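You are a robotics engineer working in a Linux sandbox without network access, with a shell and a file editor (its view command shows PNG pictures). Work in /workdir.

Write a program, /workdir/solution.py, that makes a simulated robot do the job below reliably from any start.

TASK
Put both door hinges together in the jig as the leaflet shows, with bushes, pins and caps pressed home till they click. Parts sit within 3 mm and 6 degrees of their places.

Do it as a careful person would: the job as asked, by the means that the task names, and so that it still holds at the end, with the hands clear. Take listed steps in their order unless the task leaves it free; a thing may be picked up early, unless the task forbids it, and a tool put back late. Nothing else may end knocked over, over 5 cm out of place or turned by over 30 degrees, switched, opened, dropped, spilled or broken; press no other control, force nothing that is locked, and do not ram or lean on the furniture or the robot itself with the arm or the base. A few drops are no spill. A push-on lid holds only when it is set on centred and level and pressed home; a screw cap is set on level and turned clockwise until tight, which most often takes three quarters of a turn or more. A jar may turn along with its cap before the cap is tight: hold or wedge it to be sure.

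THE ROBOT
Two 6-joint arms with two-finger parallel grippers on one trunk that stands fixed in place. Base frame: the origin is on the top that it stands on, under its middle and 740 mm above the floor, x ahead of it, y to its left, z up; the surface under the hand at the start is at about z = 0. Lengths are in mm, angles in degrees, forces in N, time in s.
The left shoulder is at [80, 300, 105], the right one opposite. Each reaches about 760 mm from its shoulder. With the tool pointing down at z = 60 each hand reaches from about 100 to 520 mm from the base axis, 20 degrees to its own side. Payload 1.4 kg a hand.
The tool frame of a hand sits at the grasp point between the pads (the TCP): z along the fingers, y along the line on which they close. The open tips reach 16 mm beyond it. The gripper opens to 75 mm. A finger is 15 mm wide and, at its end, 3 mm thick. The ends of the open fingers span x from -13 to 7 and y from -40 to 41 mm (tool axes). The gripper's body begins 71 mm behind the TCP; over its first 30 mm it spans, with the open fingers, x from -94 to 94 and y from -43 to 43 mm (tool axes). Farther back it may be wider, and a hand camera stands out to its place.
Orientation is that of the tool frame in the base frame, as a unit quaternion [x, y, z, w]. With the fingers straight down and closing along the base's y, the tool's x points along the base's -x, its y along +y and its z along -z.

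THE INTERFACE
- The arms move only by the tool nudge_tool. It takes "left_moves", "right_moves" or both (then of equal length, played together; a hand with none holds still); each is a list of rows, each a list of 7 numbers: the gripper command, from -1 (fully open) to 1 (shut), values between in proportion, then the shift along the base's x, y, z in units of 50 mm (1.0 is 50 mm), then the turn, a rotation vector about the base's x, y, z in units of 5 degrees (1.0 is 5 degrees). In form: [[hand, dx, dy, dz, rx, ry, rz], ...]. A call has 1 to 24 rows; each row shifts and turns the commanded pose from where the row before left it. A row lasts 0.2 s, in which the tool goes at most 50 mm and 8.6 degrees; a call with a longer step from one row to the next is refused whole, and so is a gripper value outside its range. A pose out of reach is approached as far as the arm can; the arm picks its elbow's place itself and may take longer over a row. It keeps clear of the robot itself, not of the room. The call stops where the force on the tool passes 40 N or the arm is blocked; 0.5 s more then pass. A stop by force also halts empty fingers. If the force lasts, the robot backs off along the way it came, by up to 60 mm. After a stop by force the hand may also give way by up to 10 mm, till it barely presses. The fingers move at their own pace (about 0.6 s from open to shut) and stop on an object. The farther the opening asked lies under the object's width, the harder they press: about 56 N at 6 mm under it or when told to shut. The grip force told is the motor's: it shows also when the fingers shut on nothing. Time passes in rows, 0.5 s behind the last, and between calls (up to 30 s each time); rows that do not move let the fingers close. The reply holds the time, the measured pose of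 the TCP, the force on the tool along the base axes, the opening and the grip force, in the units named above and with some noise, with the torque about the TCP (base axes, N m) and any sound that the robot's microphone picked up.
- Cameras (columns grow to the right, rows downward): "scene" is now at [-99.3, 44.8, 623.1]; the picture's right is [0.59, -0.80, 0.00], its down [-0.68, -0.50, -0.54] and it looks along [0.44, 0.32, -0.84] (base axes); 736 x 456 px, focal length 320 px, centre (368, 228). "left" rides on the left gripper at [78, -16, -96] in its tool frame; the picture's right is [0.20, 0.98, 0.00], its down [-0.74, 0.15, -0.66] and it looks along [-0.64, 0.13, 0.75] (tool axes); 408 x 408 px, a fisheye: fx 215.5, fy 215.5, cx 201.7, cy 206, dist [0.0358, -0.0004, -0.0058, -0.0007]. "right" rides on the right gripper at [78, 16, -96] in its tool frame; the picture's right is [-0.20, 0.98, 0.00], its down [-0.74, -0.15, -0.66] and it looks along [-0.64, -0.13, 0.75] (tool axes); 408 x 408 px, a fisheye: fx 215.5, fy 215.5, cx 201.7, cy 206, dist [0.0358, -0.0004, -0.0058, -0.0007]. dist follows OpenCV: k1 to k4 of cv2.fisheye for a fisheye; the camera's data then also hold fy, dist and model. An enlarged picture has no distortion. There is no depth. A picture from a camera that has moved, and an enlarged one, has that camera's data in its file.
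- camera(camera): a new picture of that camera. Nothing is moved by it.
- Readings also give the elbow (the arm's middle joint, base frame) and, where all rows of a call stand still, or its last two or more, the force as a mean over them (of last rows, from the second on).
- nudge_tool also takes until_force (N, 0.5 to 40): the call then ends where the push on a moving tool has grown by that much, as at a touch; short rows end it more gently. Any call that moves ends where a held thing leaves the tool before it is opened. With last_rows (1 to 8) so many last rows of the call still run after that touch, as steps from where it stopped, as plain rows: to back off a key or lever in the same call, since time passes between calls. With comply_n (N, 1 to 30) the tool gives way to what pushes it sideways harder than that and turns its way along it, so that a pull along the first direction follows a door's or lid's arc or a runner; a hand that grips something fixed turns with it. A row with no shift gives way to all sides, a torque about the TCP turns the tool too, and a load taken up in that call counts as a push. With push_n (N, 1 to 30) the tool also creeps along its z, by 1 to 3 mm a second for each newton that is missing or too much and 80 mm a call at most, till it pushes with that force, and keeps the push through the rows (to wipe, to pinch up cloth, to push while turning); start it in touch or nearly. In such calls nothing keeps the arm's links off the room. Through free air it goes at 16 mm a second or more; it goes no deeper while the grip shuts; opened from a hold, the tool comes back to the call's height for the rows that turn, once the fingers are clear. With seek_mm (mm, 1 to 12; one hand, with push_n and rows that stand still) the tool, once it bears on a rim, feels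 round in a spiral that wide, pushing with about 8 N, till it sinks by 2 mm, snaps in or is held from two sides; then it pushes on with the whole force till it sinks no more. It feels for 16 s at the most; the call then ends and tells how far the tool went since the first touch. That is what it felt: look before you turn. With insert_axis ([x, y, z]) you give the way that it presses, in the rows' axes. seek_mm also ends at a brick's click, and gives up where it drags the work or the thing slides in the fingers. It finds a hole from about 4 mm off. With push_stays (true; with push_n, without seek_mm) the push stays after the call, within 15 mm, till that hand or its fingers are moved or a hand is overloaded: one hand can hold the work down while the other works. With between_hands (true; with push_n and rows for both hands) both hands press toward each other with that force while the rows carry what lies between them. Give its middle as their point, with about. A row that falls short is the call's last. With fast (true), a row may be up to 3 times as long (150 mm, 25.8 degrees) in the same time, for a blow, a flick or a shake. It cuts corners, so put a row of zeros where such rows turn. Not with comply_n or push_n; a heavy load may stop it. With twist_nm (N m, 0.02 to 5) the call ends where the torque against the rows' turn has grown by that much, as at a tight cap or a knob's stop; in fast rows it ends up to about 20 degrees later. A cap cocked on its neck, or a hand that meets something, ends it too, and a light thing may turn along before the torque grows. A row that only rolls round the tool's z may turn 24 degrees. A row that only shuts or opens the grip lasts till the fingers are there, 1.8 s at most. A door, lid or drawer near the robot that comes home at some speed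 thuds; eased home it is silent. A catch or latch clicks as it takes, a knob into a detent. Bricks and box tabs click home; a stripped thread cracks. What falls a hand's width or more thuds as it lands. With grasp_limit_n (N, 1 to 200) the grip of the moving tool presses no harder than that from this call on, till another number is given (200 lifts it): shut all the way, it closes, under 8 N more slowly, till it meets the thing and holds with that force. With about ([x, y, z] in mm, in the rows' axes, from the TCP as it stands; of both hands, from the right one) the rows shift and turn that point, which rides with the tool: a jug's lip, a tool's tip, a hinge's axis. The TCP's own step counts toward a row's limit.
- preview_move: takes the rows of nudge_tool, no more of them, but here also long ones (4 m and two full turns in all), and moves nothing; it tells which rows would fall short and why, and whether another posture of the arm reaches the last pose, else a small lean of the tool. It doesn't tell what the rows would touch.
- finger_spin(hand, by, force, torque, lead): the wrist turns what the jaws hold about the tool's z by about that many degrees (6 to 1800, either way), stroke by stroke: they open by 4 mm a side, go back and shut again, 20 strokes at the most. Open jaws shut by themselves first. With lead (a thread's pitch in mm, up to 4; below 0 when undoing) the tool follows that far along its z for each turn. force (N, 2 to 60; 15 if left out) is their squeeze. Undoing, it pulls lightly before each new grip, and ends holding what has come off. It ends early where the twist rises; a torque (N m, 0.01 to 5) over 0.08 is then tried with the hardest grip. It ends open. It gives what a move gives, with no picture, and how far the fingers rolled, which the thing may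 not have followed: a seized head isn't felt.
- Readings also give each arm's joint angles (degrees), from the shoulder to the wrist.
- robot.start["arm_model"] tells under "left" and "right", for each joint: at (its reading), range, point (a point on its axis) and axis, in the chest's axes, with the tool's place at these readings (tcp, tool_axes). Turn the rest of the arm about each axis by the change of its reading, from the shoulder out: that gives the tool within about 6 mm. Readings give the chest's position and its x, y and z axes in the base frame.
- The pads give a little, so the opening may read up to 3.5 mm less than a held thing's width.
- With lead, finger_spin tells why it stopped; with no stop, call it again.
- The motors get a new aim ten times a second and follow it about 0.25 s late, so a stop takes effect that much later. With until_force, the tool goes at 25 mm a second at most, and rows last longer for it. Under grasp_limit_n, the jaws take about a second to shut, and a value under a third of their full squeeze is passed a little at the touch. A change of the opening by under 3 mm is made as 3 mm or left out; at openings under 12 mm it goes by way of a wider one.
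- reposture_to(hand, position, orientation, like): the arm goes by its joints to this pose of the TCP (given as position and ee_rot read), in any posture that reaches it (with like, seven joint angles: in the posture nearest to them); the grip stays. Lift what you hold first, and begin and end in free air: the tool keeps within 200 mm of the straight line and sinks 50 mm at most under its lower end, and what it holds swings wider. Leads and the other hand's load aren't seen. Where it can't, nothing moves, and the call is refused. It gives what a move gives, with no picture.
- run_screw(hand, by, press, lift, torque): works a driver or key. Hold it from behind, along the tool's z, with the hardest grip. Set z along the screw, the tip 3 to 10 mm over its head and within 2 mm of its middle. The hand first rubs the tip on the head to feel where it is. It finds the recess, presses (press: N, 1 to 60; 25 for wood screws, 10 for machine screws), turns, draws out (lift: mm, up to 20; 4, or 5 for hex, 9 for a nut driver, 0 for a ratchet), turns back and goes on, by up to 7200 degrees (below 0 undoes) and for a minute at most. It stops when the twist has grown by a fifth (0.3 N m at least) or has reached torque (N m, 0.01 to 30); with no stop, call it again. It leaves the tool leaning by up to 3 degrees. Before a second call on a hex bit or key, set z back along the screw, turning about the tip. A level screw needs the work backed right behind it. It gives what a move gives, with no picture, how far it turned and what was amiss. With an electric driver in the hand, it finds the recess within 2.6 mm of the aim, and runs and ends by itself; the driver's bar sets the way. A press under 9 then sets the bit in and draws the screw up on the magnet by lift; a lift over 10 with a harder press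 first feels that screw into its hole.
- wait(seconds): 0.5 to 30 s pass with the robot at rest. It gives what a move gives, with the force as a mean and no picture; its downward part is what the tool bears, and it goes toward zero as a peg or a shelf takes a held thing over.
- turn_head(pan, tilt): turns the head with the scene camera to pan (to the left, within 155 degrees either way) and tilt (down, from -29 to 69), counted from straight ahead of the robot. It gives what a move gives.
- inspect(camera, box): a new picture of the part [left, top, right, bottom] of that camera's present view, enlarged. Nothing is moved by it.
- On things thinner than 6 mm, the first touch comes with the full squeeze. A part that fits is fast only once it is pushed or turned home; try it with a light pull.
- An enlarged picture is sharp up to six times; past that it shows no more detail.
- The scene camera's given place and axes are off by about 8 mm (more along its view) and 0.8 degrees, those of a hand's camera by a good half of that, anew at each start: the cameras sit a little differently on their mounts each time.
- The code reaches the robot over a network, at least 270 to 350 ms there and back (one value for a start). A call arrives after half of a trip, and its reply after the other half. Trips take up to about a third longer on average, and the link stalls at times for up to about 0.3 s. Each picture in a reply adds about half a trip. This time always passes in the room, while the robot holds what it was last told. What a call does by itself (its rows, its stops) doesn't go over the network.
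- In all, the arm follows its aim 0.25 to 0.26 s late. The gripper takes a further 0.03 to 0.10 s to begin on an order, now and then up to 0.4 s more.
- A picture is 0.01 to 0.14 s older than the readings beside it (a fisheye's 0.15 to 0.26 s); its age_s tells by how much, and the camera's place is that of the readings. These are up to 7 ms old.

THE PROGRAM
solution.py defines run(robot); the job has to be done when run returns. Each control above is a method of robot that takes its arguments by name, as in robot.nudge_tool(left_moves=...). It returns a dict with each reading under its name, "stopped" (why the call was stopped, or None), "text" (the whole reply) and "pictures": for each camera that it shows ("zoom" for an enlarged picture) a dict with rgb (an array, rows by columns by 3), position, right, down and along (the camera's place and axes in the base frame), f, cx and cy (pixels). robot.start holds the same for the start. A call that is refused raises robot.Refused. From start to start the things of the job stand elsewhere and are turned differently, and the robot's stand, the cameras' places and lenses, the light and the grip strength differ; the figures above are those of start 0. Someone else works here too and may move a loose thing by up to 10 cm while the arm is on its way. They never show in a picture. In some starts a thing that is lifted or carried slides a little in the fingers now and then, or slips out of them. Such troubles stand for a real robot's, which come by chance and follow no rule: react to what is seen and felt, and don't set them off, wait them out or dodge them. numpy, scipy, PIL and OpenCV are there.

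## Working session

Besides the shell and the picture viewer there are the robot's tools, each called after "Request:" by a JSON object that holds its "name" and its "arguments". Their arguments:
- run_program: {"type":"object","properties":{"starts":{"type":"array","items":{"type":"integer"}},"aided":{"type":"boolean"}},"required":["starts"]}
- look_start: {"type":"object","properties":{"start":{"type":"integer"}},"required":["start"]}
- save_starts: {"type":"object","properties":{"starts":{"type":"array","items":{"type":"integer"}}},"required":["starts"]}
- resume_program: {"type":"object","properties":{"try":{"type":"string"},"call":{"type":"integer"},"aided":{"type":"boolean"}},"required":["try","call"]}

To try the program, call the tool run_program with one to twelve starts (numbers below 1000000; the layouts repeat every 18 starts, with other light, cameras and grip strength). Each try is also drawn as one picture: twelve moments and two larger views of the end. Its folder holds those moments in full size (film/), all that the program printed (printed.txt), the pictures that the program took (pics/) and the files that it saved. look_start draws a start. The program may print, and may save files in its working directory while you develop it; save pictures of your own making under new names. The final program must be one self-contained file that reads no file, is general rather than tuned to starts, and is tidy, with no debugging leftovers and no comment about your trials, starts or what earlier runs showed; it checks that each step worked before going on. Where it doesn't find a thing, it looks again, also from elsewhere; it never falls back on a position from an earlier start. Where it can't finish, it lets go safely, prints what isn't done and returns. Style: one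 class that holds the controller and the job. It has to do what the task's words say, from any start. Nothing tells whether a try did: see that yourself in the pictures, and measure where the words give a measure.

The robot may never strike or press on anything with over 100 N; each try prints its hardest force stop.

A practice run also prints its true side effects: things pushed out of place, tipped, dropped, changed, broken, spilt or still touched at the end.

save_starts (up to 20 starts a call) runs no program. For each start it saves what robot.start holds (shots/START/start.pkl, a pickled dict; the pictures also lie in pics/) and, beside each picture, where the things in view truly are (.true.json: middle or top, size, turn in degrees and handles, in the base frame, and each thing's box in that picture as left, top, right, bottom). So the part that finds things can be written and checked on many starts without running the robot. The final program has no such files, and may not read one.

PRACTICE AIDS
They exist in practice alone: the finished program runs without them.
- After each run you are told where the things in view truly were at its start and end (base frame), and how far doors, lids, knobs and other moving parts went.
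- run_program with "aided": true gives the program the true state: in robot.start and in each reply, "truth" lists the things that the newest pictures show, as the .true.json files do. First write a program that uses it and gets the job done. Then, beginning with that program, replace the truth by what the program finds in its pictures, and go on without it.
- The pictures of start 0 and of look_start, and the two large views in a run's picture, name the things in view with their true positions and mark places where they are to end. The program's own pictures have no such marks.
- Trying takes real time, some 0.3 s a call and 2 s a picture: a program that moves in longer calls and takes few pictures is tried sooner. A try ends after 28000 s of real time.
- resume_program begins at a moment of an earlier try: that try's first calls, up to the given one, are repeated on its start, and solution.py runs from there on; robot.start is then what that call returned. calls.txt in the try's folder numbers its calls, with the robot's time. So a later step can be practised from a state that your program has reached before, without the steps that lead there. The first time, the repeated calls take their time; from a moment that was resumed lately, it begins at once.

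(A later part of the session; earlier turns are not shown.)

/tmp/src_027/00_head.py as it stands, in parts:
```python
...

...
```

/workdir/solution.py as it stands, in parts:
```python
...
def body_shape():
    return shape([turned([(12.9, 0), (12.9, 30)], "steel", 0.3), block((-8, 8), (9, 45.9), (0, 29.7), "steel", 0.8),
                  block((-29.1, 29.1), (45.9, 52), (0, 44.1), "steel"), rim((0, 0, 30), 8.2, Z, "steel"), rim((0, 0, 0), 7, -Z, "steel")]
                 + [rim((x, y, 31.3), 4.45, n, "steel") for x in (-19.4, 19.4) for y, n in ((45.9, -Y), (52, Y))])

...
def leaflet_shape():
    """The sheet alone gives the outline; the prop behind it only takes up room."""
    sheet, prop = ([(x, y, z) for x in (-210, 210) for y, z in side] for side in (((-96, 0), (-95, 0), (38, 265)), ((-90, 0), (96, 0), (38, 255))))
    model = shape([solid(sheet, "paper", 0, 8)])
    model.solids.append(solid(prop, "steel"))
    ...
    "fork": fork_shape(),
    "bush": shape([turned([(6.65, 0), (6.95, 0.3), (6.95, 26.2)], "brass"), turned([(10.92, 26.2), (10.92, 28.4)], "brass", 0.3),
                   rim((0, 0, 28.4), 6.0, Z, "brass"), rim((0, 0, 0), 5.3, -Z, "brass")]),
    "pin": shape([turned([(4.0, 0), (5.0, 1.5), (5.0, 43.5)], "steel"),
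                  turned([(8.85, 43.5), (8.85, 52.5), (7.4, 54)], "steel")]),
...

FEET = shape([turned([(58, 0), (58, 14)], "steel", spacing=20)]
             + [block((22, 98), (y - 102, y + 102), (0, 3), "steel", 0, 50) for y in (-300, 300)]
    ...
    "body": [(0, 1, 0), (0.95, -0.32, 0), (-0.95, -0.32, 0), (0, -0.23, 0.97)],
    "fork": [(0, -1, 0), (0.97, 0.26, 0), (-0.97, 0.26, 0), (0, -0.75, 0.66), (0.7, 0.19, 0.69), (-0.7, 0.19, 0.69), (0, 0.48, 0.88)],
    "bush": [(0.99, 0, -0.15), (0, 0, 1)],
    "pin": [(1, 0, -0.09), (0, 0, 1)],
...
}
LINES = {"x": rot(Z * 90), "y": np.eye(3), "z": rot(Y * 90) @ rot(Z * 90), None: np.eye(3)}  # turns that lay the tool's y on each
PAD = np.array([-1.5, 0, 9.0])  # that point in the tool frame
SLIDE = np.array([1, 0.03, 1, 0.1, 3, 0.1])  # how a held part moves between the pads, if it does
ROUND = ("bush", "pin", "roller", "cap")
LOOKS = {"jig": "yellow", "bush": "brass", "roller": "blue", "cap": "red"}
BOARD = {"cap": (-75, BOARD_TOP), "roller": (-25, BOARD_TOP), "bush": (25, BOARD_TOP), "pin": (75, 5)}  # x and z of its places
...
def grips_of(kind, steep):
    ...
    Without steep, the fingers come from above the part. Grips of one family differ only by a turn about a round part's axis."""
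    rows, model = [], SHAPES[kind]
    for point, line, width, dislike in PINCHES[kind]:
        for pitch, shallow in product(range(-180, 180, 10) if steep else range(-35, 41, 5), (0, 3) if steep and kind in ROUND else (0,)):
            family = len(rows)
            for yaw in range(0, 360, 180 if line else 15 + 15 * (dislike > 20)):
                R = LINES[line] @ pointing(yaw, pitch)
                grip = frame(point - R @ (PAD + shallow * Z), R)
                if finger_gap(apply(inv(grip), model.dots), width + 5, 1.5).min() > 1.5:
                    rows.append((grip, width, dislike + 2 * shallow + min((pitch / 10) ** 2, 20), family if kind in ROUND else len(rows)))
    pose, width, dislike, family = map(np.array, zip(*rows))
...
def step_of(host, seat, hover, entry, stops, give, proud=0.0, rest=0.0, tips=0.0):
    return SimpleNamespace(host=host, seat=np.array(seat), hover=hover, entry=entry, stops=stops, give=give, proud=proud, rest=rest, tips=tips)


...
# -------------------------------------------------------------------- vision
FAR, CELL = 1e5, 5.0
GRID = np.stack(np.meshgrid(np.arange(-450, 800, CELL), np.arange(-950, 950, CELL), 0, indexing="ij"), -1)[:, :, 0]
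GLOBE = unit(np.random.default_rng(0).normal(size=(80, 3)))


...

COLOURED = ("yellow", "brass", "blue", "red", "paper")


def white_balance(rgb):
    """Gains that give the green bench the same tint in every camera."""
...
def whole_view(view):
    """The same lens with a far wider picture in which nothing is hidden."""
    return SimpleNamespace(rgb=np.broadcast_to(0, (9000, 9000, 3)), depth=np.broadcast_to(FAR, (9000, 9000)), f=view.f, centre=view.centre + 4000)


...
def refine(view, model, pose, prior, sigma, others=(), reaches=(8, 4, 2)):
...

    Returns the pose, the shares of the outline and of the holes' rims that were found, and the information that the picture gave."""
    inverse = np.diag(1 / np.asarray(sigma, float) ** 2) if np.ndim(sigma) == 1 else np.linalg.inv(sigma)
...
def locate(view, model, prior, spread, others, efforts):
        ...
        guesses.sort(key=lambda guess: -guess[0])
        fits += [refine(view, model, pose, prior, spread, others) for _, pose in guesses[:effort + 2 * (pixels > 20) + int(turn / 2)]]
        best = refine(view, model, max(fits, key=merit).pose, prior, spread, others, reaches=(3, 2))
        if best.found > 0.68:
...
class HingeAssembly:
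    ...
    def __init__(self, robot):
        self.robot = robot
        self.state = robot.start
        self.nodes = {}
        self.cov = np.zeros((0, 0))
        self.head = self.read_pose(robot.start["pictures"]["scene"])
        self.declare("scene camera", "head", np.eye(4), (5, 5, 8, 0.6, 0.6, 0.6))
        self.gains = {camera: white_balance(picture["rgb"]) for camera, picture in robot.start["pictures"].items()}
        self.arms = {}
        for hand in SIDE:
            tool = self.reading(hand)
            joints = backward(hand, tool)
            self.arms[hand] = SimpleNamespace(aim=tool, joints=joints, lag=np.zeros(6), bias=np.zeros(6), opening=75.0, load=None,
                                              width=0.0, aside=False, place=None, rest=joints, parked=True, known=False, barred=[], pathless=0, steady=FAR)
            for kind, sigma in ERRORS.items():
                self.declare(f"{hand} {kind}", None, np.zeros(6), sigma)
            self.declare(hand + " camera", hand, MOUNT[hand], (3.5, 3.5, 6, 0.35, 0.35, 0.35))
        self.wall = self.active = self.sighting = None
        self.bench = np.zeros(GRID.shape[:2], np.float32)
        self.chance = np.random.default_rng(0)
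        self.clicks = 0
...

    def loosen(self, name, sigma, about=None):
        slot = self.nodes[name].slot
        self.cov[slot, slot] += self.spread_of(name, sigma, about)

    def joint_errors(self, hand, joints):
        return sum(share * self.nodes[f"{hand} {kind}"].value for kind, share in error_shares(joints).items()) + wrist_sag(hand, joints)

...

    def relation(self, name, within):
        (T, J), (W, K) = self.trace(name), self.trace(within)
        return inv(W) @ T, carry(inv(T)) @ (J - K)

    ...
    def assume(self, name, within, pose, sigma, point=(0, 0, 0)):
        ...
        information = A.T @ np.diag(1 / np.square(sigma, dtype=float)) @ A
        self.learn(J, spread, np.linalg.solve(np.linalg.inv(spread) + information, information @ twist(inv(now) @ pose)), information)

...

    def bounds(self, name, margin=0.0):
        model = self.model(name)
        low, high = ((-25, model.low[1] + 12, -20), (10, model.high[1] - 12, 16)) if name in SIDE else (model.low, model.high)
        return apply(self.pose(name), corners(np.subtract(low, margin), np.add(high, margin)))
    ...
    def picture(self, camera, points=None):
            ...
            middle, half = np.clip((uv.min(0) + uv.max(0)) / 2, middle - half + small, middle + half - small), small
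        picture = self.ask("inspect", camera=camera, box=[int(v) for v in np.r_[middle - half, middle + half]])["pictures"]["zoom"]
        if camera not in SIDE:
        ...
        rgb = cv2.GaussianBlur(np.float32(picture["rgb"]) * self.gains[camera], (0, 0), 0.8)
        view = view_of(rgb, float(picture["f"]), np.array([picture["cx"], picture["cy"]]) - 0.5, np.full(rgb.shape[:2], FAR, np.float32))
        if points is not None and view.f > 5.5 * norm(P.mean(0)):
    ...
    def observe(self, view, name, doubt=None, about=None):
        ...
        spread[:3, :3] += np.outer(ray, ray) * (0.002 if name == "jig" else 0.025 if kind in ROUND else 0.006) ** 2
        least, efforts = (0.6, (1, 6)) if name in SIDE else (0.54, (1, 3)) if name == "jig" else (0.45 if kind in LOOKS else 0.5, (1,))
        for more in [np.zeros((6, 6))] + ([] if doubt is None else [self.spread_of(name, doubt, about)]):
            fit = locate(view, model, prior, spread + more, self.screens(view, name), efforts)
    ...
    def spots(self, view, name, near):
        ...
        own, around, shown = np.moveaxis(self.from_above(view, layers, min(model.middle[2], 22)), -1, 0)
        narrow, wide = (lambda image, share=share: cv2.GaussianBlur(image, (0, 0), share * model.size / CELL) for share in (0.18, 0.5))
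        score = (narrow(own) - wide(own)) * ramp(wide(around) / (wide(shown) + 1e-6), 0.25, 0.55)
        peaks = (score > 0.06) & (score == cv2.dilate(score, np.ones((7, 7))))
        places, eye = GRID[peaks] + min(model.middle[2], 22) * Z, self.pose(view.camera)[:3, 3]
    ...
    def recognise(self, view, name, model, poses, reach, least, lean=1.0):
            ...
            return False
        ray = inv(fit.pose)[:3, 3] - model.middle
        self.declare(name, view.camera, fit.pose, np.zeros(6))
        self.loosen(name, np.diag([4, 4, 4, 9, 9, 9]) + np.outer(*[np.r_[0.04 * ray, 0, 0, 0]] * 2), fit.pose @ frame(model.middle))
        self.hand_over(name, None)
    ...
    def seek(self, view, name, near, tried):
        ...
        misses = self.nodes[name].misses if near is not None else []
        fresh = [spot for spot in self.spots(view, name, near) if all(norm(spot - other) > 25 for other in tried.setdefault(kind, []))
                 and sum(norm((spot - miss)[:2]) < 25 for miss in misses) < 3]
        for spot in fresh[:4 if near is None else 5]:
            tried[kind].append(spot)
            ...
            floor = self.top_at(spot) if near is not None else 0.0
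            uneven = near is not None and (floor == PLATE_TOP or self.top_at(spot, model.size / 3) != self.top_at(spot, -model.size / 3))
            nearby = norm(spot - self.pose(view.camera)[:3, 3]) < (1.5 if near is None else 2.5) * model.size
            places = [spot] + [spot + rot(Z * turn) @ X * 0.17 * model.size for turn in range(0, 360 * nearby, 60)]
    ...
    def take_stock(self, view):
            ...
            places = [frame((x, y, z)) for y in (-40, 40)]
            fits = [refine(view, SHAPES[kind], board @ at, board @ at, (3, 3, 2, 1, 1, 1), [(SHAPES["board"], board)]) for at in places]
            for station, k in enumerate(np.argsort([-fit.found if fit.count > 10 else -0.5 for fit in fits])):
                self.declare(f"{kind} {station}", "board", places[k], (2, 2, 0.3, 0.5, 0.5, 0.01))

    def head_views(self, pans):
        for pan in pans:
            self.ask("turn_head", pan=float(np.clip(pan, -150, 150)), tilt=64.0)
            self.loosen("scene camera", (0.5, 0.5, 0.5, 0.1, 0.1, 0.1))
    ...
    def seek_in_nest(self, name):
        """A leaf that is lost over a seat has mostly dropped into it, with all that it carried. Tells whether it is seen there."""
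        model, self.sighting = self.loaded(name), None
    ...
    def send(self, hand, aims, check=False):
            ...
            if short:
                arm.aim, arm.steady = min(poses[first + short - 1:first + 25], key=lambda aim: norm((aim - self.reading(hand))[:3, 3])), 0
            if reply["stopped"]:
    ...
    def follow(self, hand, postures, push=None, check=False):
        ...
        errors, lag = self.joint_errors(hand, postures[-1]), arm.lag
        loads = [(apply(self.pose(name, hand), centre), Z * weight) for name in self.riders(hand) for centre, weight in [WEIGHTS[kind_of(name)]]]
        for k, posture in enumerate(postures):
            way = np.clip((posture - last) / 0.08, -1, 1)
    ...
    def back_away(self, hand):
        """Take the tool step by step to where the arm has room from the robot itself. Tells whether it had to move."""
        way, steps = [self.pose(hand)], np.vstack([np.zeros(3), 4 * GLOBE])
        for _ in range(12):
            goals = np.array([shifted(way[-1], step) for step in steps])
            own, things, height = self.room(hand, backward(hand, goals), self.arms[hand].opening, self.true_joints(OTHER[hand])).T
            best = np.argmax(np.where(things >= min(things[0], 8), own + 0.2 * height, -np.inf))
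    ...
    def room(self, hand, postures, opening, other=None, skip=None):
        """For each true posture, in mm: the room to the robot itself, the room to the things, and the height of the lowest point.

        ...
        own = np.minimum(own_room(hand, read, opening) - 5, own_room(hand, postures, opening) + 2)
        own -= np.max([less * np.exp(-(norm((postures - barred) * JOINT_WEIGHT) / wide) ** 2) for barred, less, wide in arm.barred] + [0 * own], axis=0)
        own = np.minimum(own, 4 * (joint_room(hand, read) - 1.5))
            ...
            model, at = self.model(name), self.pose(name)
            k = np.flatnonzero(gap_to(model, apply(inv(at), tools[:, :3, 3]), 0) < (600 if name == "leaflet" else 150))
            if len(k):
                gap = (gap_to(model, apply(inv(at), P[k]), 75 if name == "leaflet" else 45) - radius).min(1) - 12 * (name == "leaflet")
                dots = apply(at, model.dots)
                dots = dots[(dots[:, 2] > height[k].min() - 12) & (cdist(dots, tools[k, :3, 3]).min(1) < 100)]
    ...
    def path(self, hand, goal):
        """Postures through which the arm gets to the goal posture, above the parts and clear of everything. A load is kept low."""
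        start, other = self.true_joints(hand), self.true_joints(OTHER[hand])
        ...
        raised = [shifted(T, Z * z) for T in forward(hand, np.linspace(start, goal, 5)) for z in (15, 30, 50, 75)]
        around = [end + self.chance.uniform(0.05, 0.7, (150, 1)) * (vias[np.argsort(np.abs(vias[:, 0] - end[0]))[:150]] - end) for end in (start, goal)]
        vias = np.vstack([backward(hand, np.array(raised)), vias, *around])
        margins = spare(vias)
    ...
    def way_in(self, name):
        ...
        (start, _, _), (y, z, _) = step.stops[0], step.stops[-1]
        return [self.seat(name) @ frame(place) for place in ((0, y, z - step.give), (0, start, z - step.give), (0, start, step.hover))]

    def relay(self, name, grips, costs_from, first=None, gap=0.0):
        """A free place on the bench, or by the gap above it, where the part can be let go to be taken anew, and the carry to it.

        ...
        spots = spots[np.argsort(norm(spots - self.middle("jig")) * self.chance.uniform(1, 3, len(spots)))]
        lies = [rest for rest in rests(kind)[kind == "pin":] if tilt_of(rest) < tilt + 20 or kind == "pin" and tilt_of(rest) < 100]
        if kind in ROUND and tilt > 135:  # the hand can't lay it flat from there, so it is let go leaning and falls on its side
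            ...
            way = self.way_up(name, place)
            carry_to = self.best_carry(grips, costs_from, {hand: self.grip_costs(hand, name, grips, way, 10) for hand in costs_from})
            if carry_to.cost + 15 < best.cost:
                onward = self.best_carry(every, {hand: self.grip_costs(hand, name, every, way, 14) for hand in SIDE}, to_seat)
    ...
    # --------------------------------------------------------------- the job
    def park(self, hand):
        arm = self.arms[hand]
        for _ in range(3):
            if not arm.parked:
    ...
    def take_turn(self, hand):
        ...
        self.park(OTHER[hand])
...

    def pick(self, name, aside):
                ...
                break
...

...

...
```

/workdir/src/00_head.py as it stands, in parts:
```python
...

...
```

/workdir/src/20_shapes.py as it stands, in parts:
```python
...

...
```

```bash
cd /workdir && cp -r src /tmp/src_before_tidy && cat > /tmp/tidy1.py <<'E'
exec(open('dev/ed.py').read())
S='/workdir/src/20_shapes.py'; G='/workdir/src/10_maths.py'; H='/workdir/src/00_head.py'
sub(H,'"""Assemble two door hinges in their jig."""','''"""Assemble two door hinges in their jig.

The outlines of the parts are fitted to the cameras' pictures. Each fit corrects one common estimate of where the parts are and
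of how far the arms' readings are off. The moves are planned in that estimate, and each step is checked by sight, by the
fingers' opening or by its click before the next one begins. Lengths are in mm, angles in degrees, poses are 4 x 4 matrices.
"""''')
sub(S,'''    return SimpleNamespace(**{**vars(base), **joined, "solids": solids, "P": np.vstack([model.P + place for model, place in members])})''',
'''    joined.update(solids=solids, P=np.vstack([model.P + place for model, place in members]))
    return SimpleNamespace(**{**vars(base), **joined})''')
sub(S,'''    """Join pieces that touch; edges that lie flush with or inside another piece drop out."""''',
'''    """Join pieces that touch; edges that lie flush with or inside another piece drop out.

    Each edge point P has its tangent T and the normals A and B of the faces that meet there."""''')
sub(S,"for i, (corners, others) in enumerate","for i, (triangle, others) in enumerate"); sub(S,"np.delete(corners, k)","np.delete(triangle, k)")
sub(M,'''                  block((-29.1, 29.1), (45.9, 52), (0, 44.1), "steel"), rim((0, 0, 30), 8.2, Z, "steel"), rim((0, 0, 0), 7, -Z, "steel")]''',
'''                  block((-29.1, 29.1), (45.9, 52), (0, 44.1), "steel"),
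                  rim((0, 0, 30), 8.2, Z, "steel"), rim((0, 0, 0), 7, -Z, "steel")]''')
sub(M,'''    sheet, prop = ([(x, y, z) for x in (-210, 210) for y, z in side] for side in (((-96, 0), (-95, 0), (38, 265)), ((-90, 0), (96, 0), (38, 255))))
''','''    sheet = [(x, y, z) for x in (-210, 210) for y, z in ((-96, 0), (-95, 0), (38, 265))]
    prop = [(x, y, z) for x in (-210, 210) for y, z in ((-90, 0), (96, 0), (38, 255))]
''')
sub(M,'''"brass"), turned([(10.92, 26.2), (10.92, 28.4)], "brass", 0.3),
''','''"brass"),
                   turned([(10.92, 26.2), (10.92, 28.4)], "brass", 0.3),
''')
sub(M,'''(0, -0.75, 0.66), (0.7, 0.19, 0.69)''','''(0, -0.75, 0.66),
             (0.7, 0.19, 0.69)''')
sub(M,'''LINES = {"x": rot(Z * 90), "y": np.eye(3), "z": rot(Y * 90) @ rot(Z * 90), None: np.eye(3)}  # turns that lay the tool's y on each
PAD = np.array([-1.5, 0, 9.0])  # that point in the tool frame''','''LINES = {"x": rot(Z * 90), "y": np.eye(3), "z": rot(Y * 90) @ rot(Z * 90), None: np.eye(3)}  # they lay the tool's y on each
PAD = np.array([-1.5, 0, 9.0])  # the point between the pads, in the tool frame''')
sub(M,'''    rows, model = [], SHAPES[kind]
    for point, line, width, dislike in PINCHES[kind]:
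        for pitch, shallow in product(range(-180, 180, 10) if steep else range(-35, 41, 5), (0, 3) if steep and kind in ROUND else (0,)):
            family = len(rows)
''','''    rows, model = [], SHAPES[kind]
    pitches = range(-180, 180, 10) if steep else range(-35, 41, 5)
    for point, line, width, dislike in PINCHES[kind]:
        for pitch, shallow in product(pitches, (0, 3) if steep and kind in ROUND else (0,)):
            family, cost = len(rows), dislike + 2 * shallow + min((pitch / 10) ** 2, 20)
''')
sub(M,"rows.append((grip, width, dislike + 2 * shallow + min((pitch / 10) ** 2, 20), family","rows.append((grip, width, cost, family")
sub(M,'''stops=stops, give=give, proud=proud''','''stops=stops, give=give,
                           proud=proud''')
sub(M,'''FEET = shape(''','''# What shows of the robot on the bench: the bases of the mast and of the arms.
FEET = shape(''')
sub(M,'''LOOKS = {"jig": "yellow", "bush": "brass", "roller": "blue", "cap": "red"}''','''LOOKS = {"jig": "yellow", "bush": "brass", "roller": "blue", "cap": "red"}  # the things that are found by their colour''')
sub(V,'''FAR, CELL = 1e5, 5.0
''','''FAR = 1e5  # stands for "no limit"
CELL = 5.0  # the pitch of the bench's map
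''')
sub(V,'''GLOBE = unit(np.random.default_rng(0).normal(size=(80, 3)))
''','''GLOBE = unit(np.random.default_rng(0).normal(size=(80, 3)))  # directions all round
COLOURED = ("yellow", "brass", "blue", "red", "paper")
''')
sub(V,'''COLOURED = ("yellow", "brass", "blue", "red", "paper")


def white''','def white')
sub(V,'''    return SimpleNamespace(rgb=np.broadcast_to(0, (9000, 9000, 3)), depth=np.broadcast_to(FAR, (9000, 9000)), f=view.f, centre=view.centre + 4000)''',
'''    return SimpleNamespace(rgb=np.broadcast_to(0, (9000, 9000, 3)), depth=np.broadcast_to(FAR, (9000, 9000)),
                           f=view.f, centre=view.centre + 4000)''')
sub(V,"    Returns the pose, the shares of the outline and of the holes' rims that were found, and the information that the picture gave.","    Gives the pose, the shares of the outline and of the holes' rims that were found, and the information in the picture.")
sub(V,'''        fits += [refine(view, model, pose, prior, spread, others) for _, pose in guesses[:effort + 2 * (pixels > 20) + int(turn / 2)]]
''','''        count = effort + 2 * (pixels > 20) + int(turn / 2)
        fits += [refine(view, model, pose, prior, spread, others) for _, pose in guesses[:count]]
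''')
between(C,'        self.arms = {}\n','            for kind, sigma in ERRORS','''        self.arms = {}
        for hand in SIDE:
            tool = self.reading(hand)
            joints = backward(hand, tool)
            self.arms[hand] = SimpleNamespace(
                aim=tool, opening=75.0, joints=joints,  # what it was last told, and its joints as read
                lag=np.zeros(6), bias=np.zeros(6), steady=FAR,  # its play, how it misses its aims, moves since one fell short
                load=None, width=0.0, aside=False, place=None,  # what it holds, and whether and where that is to be put down
                rest=joints, parked=True, known=False,  # where it waits, whether it is there, whether its errors were seen
                barred=[], pathless=0)  # postures that gave trouble, and how often in a row it found no path
''')
sub(C,'''        self.robot = robot
        self.state = robot.start
        self.nodes = {}
        self.cov = np.zeros((0, 0))
''','''        self.robot = robot
        self.troubles = (RuntimeError, ValueError, robot.Refused)
        self.state = robot.start
        self.nodes = {}  # all that is estimated, by name
        self.cov = np.zeros((0, 0))  # the covariance of all of it
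''')
sub(C,'''        self.wall = self.active = self.sighting = None
        self.bench = np.zeros(GRID.shape[:2], np.float32)
''','''        self.active = None  # the hand whose turn it is
        self.wall = None  # the plane behind the leaflet
        self.sighting = None  # where a lost part has just been seen from afar
        self.bench = np.zeros(GRID.shape[:2], np.float32)  # where bare bench was seen
''')
sub(C,'''        return sum(share * self.nodes[f"{hand} {kind}"].value for kind, share in error_shares(joints).items()) + wrist_sag(hand, joints)''',
'''        errors = [share * self.nodes[f"{hand} {kind}"].value for kind, share in error_shares(joints).items()]
        return sum(errors) + wrist_sag(hand, joints)''')
sub(C,'''        self.learn(J, spread, np.linalg.solve(np.linalg.inv(spread) + information, information @ twist(inv(now) @ pose)), information)''',
'''        step = np.linalg.solve(np.linalg.inv(spread) + information, information @ twist(inv(now) @ pose))
        self.learn(J, spread, step, information)''')
sub(C,'''    def loosen(self, name, sigma, about=None):
''','''    def loosen(self, name, sigma, about=None):
        """Allow for the thing's having moved by about sigma."""
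''')
sub(C,'''    def relation(self, name, within):
''','''    def relation(self, name, within):
        """The pose within another thing, and how it depends on everything that is estimated."""
''')
sub(C,'''    def bounds(self, name, margin=0.0):
''','''    def bounds(self, name, margin=0.0):
        """The corners of a box round the thing, or round a hand's fingertips."""
''')
sub(L,'''        picture = self.ask("inspect", camera=camera, box=[int(v) for v in np.r_[middle - half, middle + half]])["pictures"]["zoom"]''',
'''        box = [int(v) for v in np.r_[middle - half, middle + half]]
        picture = self.ask("inspect", camera=camera, box=box)["pictures"]["zoom"]''')
sub(L,'''        view = view_of(rgb, float(picture["f"]), np.array([picture["cx"], picture["cy"]]) - 0.5, np.full(rgb.shape[:2], FAR, np.float32))''',
'''        centre = np.array([picture["cx"], picture["cy"]]) - 0.5
        view = view_of(rgb, float(picture["f"]), centre, np.full(rgb.shape[:2], FAR, np.float32))''')
sub(L,'''        least, efforts = (0.6, (1, 6)) if name in SIDE else (0.54, (1, 3)) if name == "jig" else (0.45 if kind in LOOKS else 0.5, (1,))
''','''        least = 0.6 if name in SIDE else 0.54 if name == "jig" else 0.45 if kind in LOOKS else 0.5
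        efforts = (1, 6) if name in SIDE else (1, 3) if name == "jig" else (1,)
''')
sub(L,'''        narrow, wide = (lambda image, share=share: cv2.GaussianBlur(image, (0, 0), share * model.size / CELL) for share in (0.18, 0.5))
        score = (narrow(own) - wide(own)) * ramp(wide(around) / (wide(shown) + 1e-6), 0.25, 0.55)
''','''
        def blurred(image, share=0.5):
            return cv2.GaussianBlur(image, (0, 0), share * model.size / CELL)

        score = (blurred(own, 0.18) - blurred(own)) * ramp(blurred(around) / (blurred(shown) + 1e-6), 0.25, 0.55)
''')
sub(L,'''        ray = inv(fit.pose)[:3, 3] - model.middle
        self.declare(name, view.camera, fit.pose, np.zeros(6))
        self.loosen(name, np.diag([4, 4, 4, 9, 9, 9]) + np.outer(*[np.r_[0.04 * ray, 0, 0, 0]] * 2), fit.pose @ frame(model.middle))''',
'''        depth = np.r_[0.04 * (inv(fit.pose)[:3, 3] - model.middle), 0, 0, 0]
        self.declare(name, view.camera, fit.pose, np.zeros(6))
        self.loosen(name, np.diag([4, 4, 4, 9, 9, 9]) + np.outer(depth, depth), fit.pose @ frame(model.middle))''')
sub(L,'''        fresh = [spot for spot in self.spots(view, name, near) if all(norm(spot - other) > 25 for other in tried.setdefault(kind, []))
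''','''        fresh = [spot for spot in self.spots(view, name, near)
                 if all(norm(spot - other) > 25 for other in tried.setdefault(kind, []))
''')
sub(L,'''            uneven = near is not None and (floor == PLATE_TOP or self.top_at(spot, model.size / 3) != self.top_at(spot, -model.size / 3))
''','''            at_edge = self.top_at(spot, model.size / 3) != self.top_at(spot, -model.size / 3)
            uneven = near is not None and (floor == PLATE_TOP or at_edge)
''')
sub(L,'''            fits = [refine(view, SHAPES[kind], board @ at, board @ at, (3, 3, 2, 1, 1, 1), [(SHAPES["board"], board)]) for at in places]''',
'''            fits = [refine(view, SHAPES[kind], board @ at, board @ at, (3, 3, 2, 1, 1, 1), [(SHAPES["board"], board)])
                    for at in places]''')
sub(L,"A leaf that is lost over a seat has mostly dropped into it, with all that it carried. Tells whether it is seen there.","A leaf that is lost over a seat may have dropped into it, with what it carried. Tells whether it is seen there.")
sub(L,'''    def head_views(self, pans):
''','''    def head_views(self, pans):
        """Pictures from the head, turned to one pan after another."""
''')
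sub(MV,'''                arm.aim, arm.steady = min(poses[first + short - 1:first + 25], key=lambda aim: norm((aim - self.reading(hand))[:3, 3])), 0''',
'''                arm.aim = min(poses[first + short - 1:first + 25], key=lambda aim: norm((aim - self.reading(hand))[:3, 3]))
                arm.steady = 0''')
sub(MV,'''for name in self.riders(hand) for centre, weight in [WEIGHTS[kind_of(name)]]]''','''for name in self.riders(hand)
                 for centre, weight in [WEIGHTS[kind_of(name)]]]''')
sub(MV,'''        way, steps = [self.pose(hand)], np.vstack([np.zeros(3), 4 * GLOBE])
''','''        way, steps, other = [self.pose(hand)], np.vstack([np.zeros(3), 4 * GLOBE]), self.true_joints(OTHER[hand])
''')
sub(MV,"self.arms[hand].opening, self.true_joints(OTHER[hand])).T","self.arms[hand].opening, other).T")
sub(P,"For each true posture, in mm: the room to the robot itself, the room to the things, and the height of the lowest point.","For each true posture: the room to the robot itself, the room to the things, and the height of the lowest point.")
sub(P,'''        own -= np.max([less * np.exp(-(norm((postures - barred) * JOINT_WEIGHT) / wide) ** 2) for barred, less, wide in arm.barred] + [0 * own], axis=0)''',
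'''        bars = [less * np.exp(-(norm((postures - barred) * JOINT_WEIGHT) / wide) ** 2) for barred, less, wide in arm.barred]
        own -= np.max(bars + [0 * own], axis=0)''')
sub(P,'''            k = np.flatnonzero(gap_to(model, apply(inv(at), tools[:, :3, 3]), 0) < (600 if name == "leaflet" else 150))
            if len(k):
                gap = (gap_to(model, apply(inv(at), P[k]), 75 if name == "leaflet" else 45) - radius).min(1) - 12 * (name == "leaflet")
''','''            matters, within, berth = (600, 75, 12) if name == "leaflet" else (150, 45, 0)
            k = np.flatnonzero(gap_to(model, apply(inv(at), tools[:, :3, 3]), 0) < matters)
            if len(k):
                gap = (gap_to(model, apply(inv(at), P[k]), within) - radius).min(1) - berth
''')
sub(P,"Postures through which the arm gets to the goal posture, above the parts and clear of everything. A load is kept low.","Postures through which the arm gets to the goal posture, above the parts and clear of all. A load is kept low.")
sub(P,'''        around = [end + self.chance.uniform(0.05, 0.7, (150, 1)) * (vias[np.argsort(np.abs(vias[:, 0] - end[0]))[:150]] - end) for end in (start, goal)]''',
'''        around = [end + self.chance.uniform(0.05, 0.7, (150, 1)) * (vias[np.argsort(np.abs(vias[:, 0] - end[0]))[:150]] - end)
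                  for end in (start, goal)]''')
sub(P,'''        return [self.seat(name) @ frame(place) for place in ((0, y, z - step.give), (0, start, z - step.give), (0, start, step.hover))]''',
'''        places = [(0, y, z - step.give), (0, start, z - step.give), (0, start, step.hover)]
        return [self.seat(name) @ frame(place) for place in places]''')
sub(P,"A free place on the bench, or by the gap above it, where the part can be let go to be taken anew, and the carry to it.","A free place on the bench, or the gap above it, where the part can be let go and taken anew, and the carry to it.")
sub(P,'''        lies = [rest for rest in rests(kind)[kind == "pin":] if tilt_of(rest) < tilt + 20 or kind == "pin" and tilt_of(rest) < 100]''',
'''        lies = [rest for rest in rests(kind)[kind == "pin":] if tilt_of(rest) < max(tilt + 20, 100 * (kind == "pin"))]''')
sub(P,'''            carry_to = self.best_carry(grips, costs_from, {hand: self.grip_costs(hand, name, grips, way, 10) for hand in costs_from})
''','''            costs_to = {hand: self.grip_costs(hand, name, grips, way, 10) for hand in costs_from}
            carry_to = self.best_carry(grips, costs_from, costs_to)
''')
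sub(J,'''    def park(self, hand):
''','''    def park(self, hand):
        """Take the arm to its rest, or to another one where it can't get there."""
''')
sub(J,"Clear the other arm away. A hand's first turn begins with looks at its fingers and at the jig, which show its errors.","Clear the other arm away. A hand's first turn begins with looks at its fingers and the jig, to learn its errors.")
sub(J,'''        kind, pose = kind_of(name), self.pose(name)
        for steep in (False, True):
            grips = grips_of(kind, steep)
            here = {hand: self.grip_costs(hand, name, grips, self.way_up(name, pose), 14) + self.snags(name, grips) for hand in SIDE}
            plan = self.best_carry(grips, here, {hand: self.grip_costs(hand, name, grips, self.way_in(name), 7) for hand in SIDE})
            if plan.cost < DEAR and not aside:
                break
        else:
            plan.cost += aside * FAR
            plan = plan if self.has_entered(name) else min(plan, self.relay(name, grips, here), key=lambda option: option.cost)
        if plan.cost >= FAR:
''','''        kind, pose, plan = kind_of(name), self.pose(name), self.plan_carry(name, aside)
        if plan.cost >= FAR:
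''')
sub(J,'''    def pick(self, name, aside):
        """Choose a hand and a grip that serve for the seat as well, or else for a place to regrip at, and take the part up."""
''','''    def plan_carry(self, name, aside):
        """Choose a hand and a grip for the part that serve for its seat as well, or else for a place to regrip at."""
        way_up, way_in = self.way_up(name, self.pose(name)), self.way_in(name)
        for steep in (False, True):
            grips = grips_of(kind_of(name), steep)
            here = {hand: self.grip_costs(hand, name, grips, way_up, 14) + self.snags(name, grips) for hand in SIDE}
            plan = self.best_carry(grips, here, {hand: self.grip_costs(hand, name, grips, way_in, 7) for hand in SIDE})
            if plan.cost < DEAR and not aside:
                return plan
        plan.cost += aside * FAR
        return plan if self.has_entered(name) else min(plan, self.relay(name, grips, here), key=lambda option: option.cost)

    def pick(self, name, aside):
        """Go to the part, see that it is still there, grip it, check the grip by the fingers' opening, and lift it."""
''')
sub(J,'''width=self.arms[hand].width * count, dislike=0 * count''','''width=self.arms[hand].width * count,
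                                dislike=0 * count''')
sub(J,'''        self.assume(name, None, shifted(place, -Z * apply(place, self.model(name).dots)[:, 2].min()), (FAR, FAR, 0.3, 0.3, 0.3, FAR))''',
'''        lowest = apply(place, self.model(name).dots)[:, 2].min()
        self.assume(name, None, shifted(place, -Z * lowest), (FAR, FAR, 0.3, 0.3, 0.3, FAR))''')
sub(J,"Line the held part up over its seat, feed it in and let go. Each time it catches, the aim is spread a little wider.","Line the held part up over its seat, feed it in and let go. Each time it catches, the aim is spread wider.")
sub(J,'''            spread = rot(Z * 137 * node.tries) @ X * min(0.7 * np.sqrt(node.tries), 2) * (node.tries % 3 > 1) * (z >= step.stops[0][1])
            return self.seat(name) @ frame(spread * (1, kind_of(name) != "fork", 0) + (0, y, z)) @ turn @ self.pose(hand, name)
''','''            radius = min(0.7 * np.sqrt(node.tries), 2) if node.tries % 3 == 2 and z >= step.stops[0][1] else 0
            spread = rot(Z * 137 * node.tries) @ X * radius * (1, kind_of(name) != "fork", 0)
            return self.seat(name) @ frame(spread + (0, y, z)) @ turn @ self.pose(hand, name)
''')
sub(J,'''            if self.has_entered(name) and (kind_of(name) == "pin" or last != step.stops[0][:2] and self.off_seat(name)[0][1] > -4):
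                break
            self.line(hand, shifted(self.pose(hand), self.seat(name)[:3, 1] * min(start - self.off_seat(name)[0][1], 0) * (start < 0)), 5)
''','''            along = self.off_seat(name)[0][1]
            if self.has_entered(name) and (kind_of(name) == "pin" or last != step.stops[0][:2] and along > -4):
                break
            self.line(hand, shifted(self.pose(hand), self.seat(name)[:3, 1] * min(start - along, 0) * (start < 0)), 5)
''')
sub(J,'''        self.declare(name, host, rest, (0.8, 0.8, 0.2 + 3 * snaps, 0.2 + 1.5 * snaps, 0.2 + 1.5 * snaps, 1.5 * (kind_of(name) not in ROUND)))''',
'''        height, tilt = (3.2, 1.7) if snaps else (0.2, 0.2)
        self.declare(name, host, rest, (0.8, 0.8, height, tilt, tilt, 1.5 * (kind_of(name) not in ROUND)))''')
sub(J,"Where an arm's foot bars the fork's slide, put the fork on at the other station and let the two bodies change places.","Where an arm's foot bars the fork's slide, put the fork on at the other station and swap the two bodies.")
sub(J,"except (RuntimeError, self.robot.Refused) as error:","except self.troubles as error:",0)
sub(J,"with suppress(RuntimeError, self.robot.Refused):","with suppress(*self.troubles):",0)
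sub(J,"except (RuntimeError, ValueError, self.robot.Refused) as error:","except Exception as error:  # whatever went wrong, the hands still have to let go and get clear")
E
python3 /tmp/tidy1.py && ./mkx.sh && grep -n '.\{129,\}' solution.py | cut -c1-170
cat > dev/same.py <<'E'
"""same.py RUN : replay the recorded replies through solution.py (final build) and report the first call that differs"""
from lib import *
import replay,io,contextlib
for run in sys.argv[1:]:
    r=replay.Fake(run,10**6); base=replay.Fake.__getattr__
    class F(replay.Fake):
        def __getattr__(s,name):
            f=base(s,name)
            def call(**k):
                i=len(s.log)
                if i<len(s.rec):
                    n,kk,_=s.rec[i]
                    ok=n==name and set(k)==set(kk) and all(k[x]==kk[x] if isinstance(k[x],str) else np.shape(k[x])==np.shape(kk[x]) and np.allclose(k[x],kk[x],atol=1e-3) for x in k)
                    if not ok: print(run,'differs at',i,name,'of',len(s.rec)); raise replay.Stop()
                return f(**k)
            return call
    r=F(run,10**6); ns={'__name__':'sol'}; exec(compile(open('/workdir/solution.py').read(),'sol','exec'),ns)
    try: ns['run'](r); print(run,'same, calls',len(r.log),len(r.rec))
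    except replay.Stop: pass
E
cd dev; (timeout 500 python3 same.py 048_start94 & timeout 500 python3 same.py 048_start100; wait)
```

```text
ok 1.0264883041381836
048_start100 differs at 62 nudge_tool of 612
Both hinges are put together.
048_start94 same, calls 464 464
```

```bash
cd /workdir/dev && sed -i "s/exec(compile(open('\/workdir\/solution.py').read(),'sol','exec'),ns)/exec(compile(open(os.environ.get('SOL','\/workdir\/solution.py')).read(),'sol','exec'),ns)/; s/^import replay,io,contextlib/import replay,io,contextlib,os/; s/ns\['run'\](r)/ns['HingeAssembly'](r).work()/" same.py && sed -i "s/print(run,'differs at',i,name,'of',len(s.rec))/print(run,'differs at',i,name,'of',len(s.rec),[(np.shape(k[x]),np.shape(kk.get(x)),np.sum(k[x],0),np.sum(kk.get(x),0)) for x in k if not isinstance(k[x],str)])/" same.py && (SOL=/workdir/runs/048_start100/solution.py timeout 500 python3 same.py 048_start100 & timeout 500 python3 same.py 048_start100; wait); grep -E "#(5[5-9]|6[0-3]) " ../runs/048_start100/log.txt | cut -c1-130
```

```text
048_start100 differs at 62 nudge_tool of 612 [((4, 7), (4, 7), array([ 1.86, -0.02, -0.01, -0.34, -0.07,  0.1 , -0.04]), array([ 1.86, -0.02, -0.01, -0.34, -0.07,  0.1 , -0.04]))]
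048_start100 differs at 62 nudge_tool of 612 [((4, 7), (4, 7), array([ 1.86, -0.02, -0.01, -0.34, -0.07,  0.1 , -0.04]), array([ 1.86, -0.02, -0.01, -0.34, -0.07,  0.1 , -0.04]))]
   #59 see body 1    found 0.73 n 253 holes 0.70 surprise  6.4 [-5.57 -5.01  0.17 -0.85  0.56  0.9 ]
   #61 see right     found 0.60 n  99 holes 0.33 surprise 16.8 [ 2.57  0.37 -1.71 -0.06  0.15 -0.23]
   #61 see body 1    found 0.72 n 259 holes 0.79 surprise  7.0 [-0.52 -1.17  1.3  -0.55  0.29  0.25]
#62 settle [1.48 0.53 1.84]
#63 settle [0.94 0.11 0.38]
```

```bash
cd /workdir/dev && (timeout 560 python3 same.py 048_start89 048_start87 | cut -c1-200 & timeout 560 python3 same.py 048_start93 048_start92 | cut -c1-200; wait); cd ..; ./mkx.sh x5.py
```

```text
048_start89 differs at 64 nudge_tool of 531 [((3, 7), (3, 7), array([ 0.6 ,  0.03,  0.06, -0.62, -0.04,  0.19,  0.11]), array([ 0.6 ,  0.03,  0.06, -0.62, -0.04,  0.19,  0.11]))]
048_start87 differs at 64 preview_move of 451 [((24, 7), (24, 7), array([ -1.6 ,  -0.64,  -1.8 ,  -0.34,   3.29,   2.03, -20.93]), array([ -1.6 ,  -0.64,  -1.8 ,  -0.34,   3.29,   2.02, -20.93]))]
048_start93 differs at 336 nudge_tool of 531 [((1, 7), (5, 7), array([ 1.  , -0.03,  0.06, -0.02,  0.24, -0.15,  0.  ]), array([ 5.  ,  0.01,  0.06, -0.25,  0.22, -0.16, -0.01]))]
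048_start92 differs at 262 nudge_tool of 459 [((2, 7), (2, 7), array([ 0.29,  0.02, -0.06, -0.56, -0.01,  0.25,  0.14]), array([ 0.29,  0.02, -0.06, -0.56, -0.01,  0.25,  0.14]))]
ok 0.518761396408081
```

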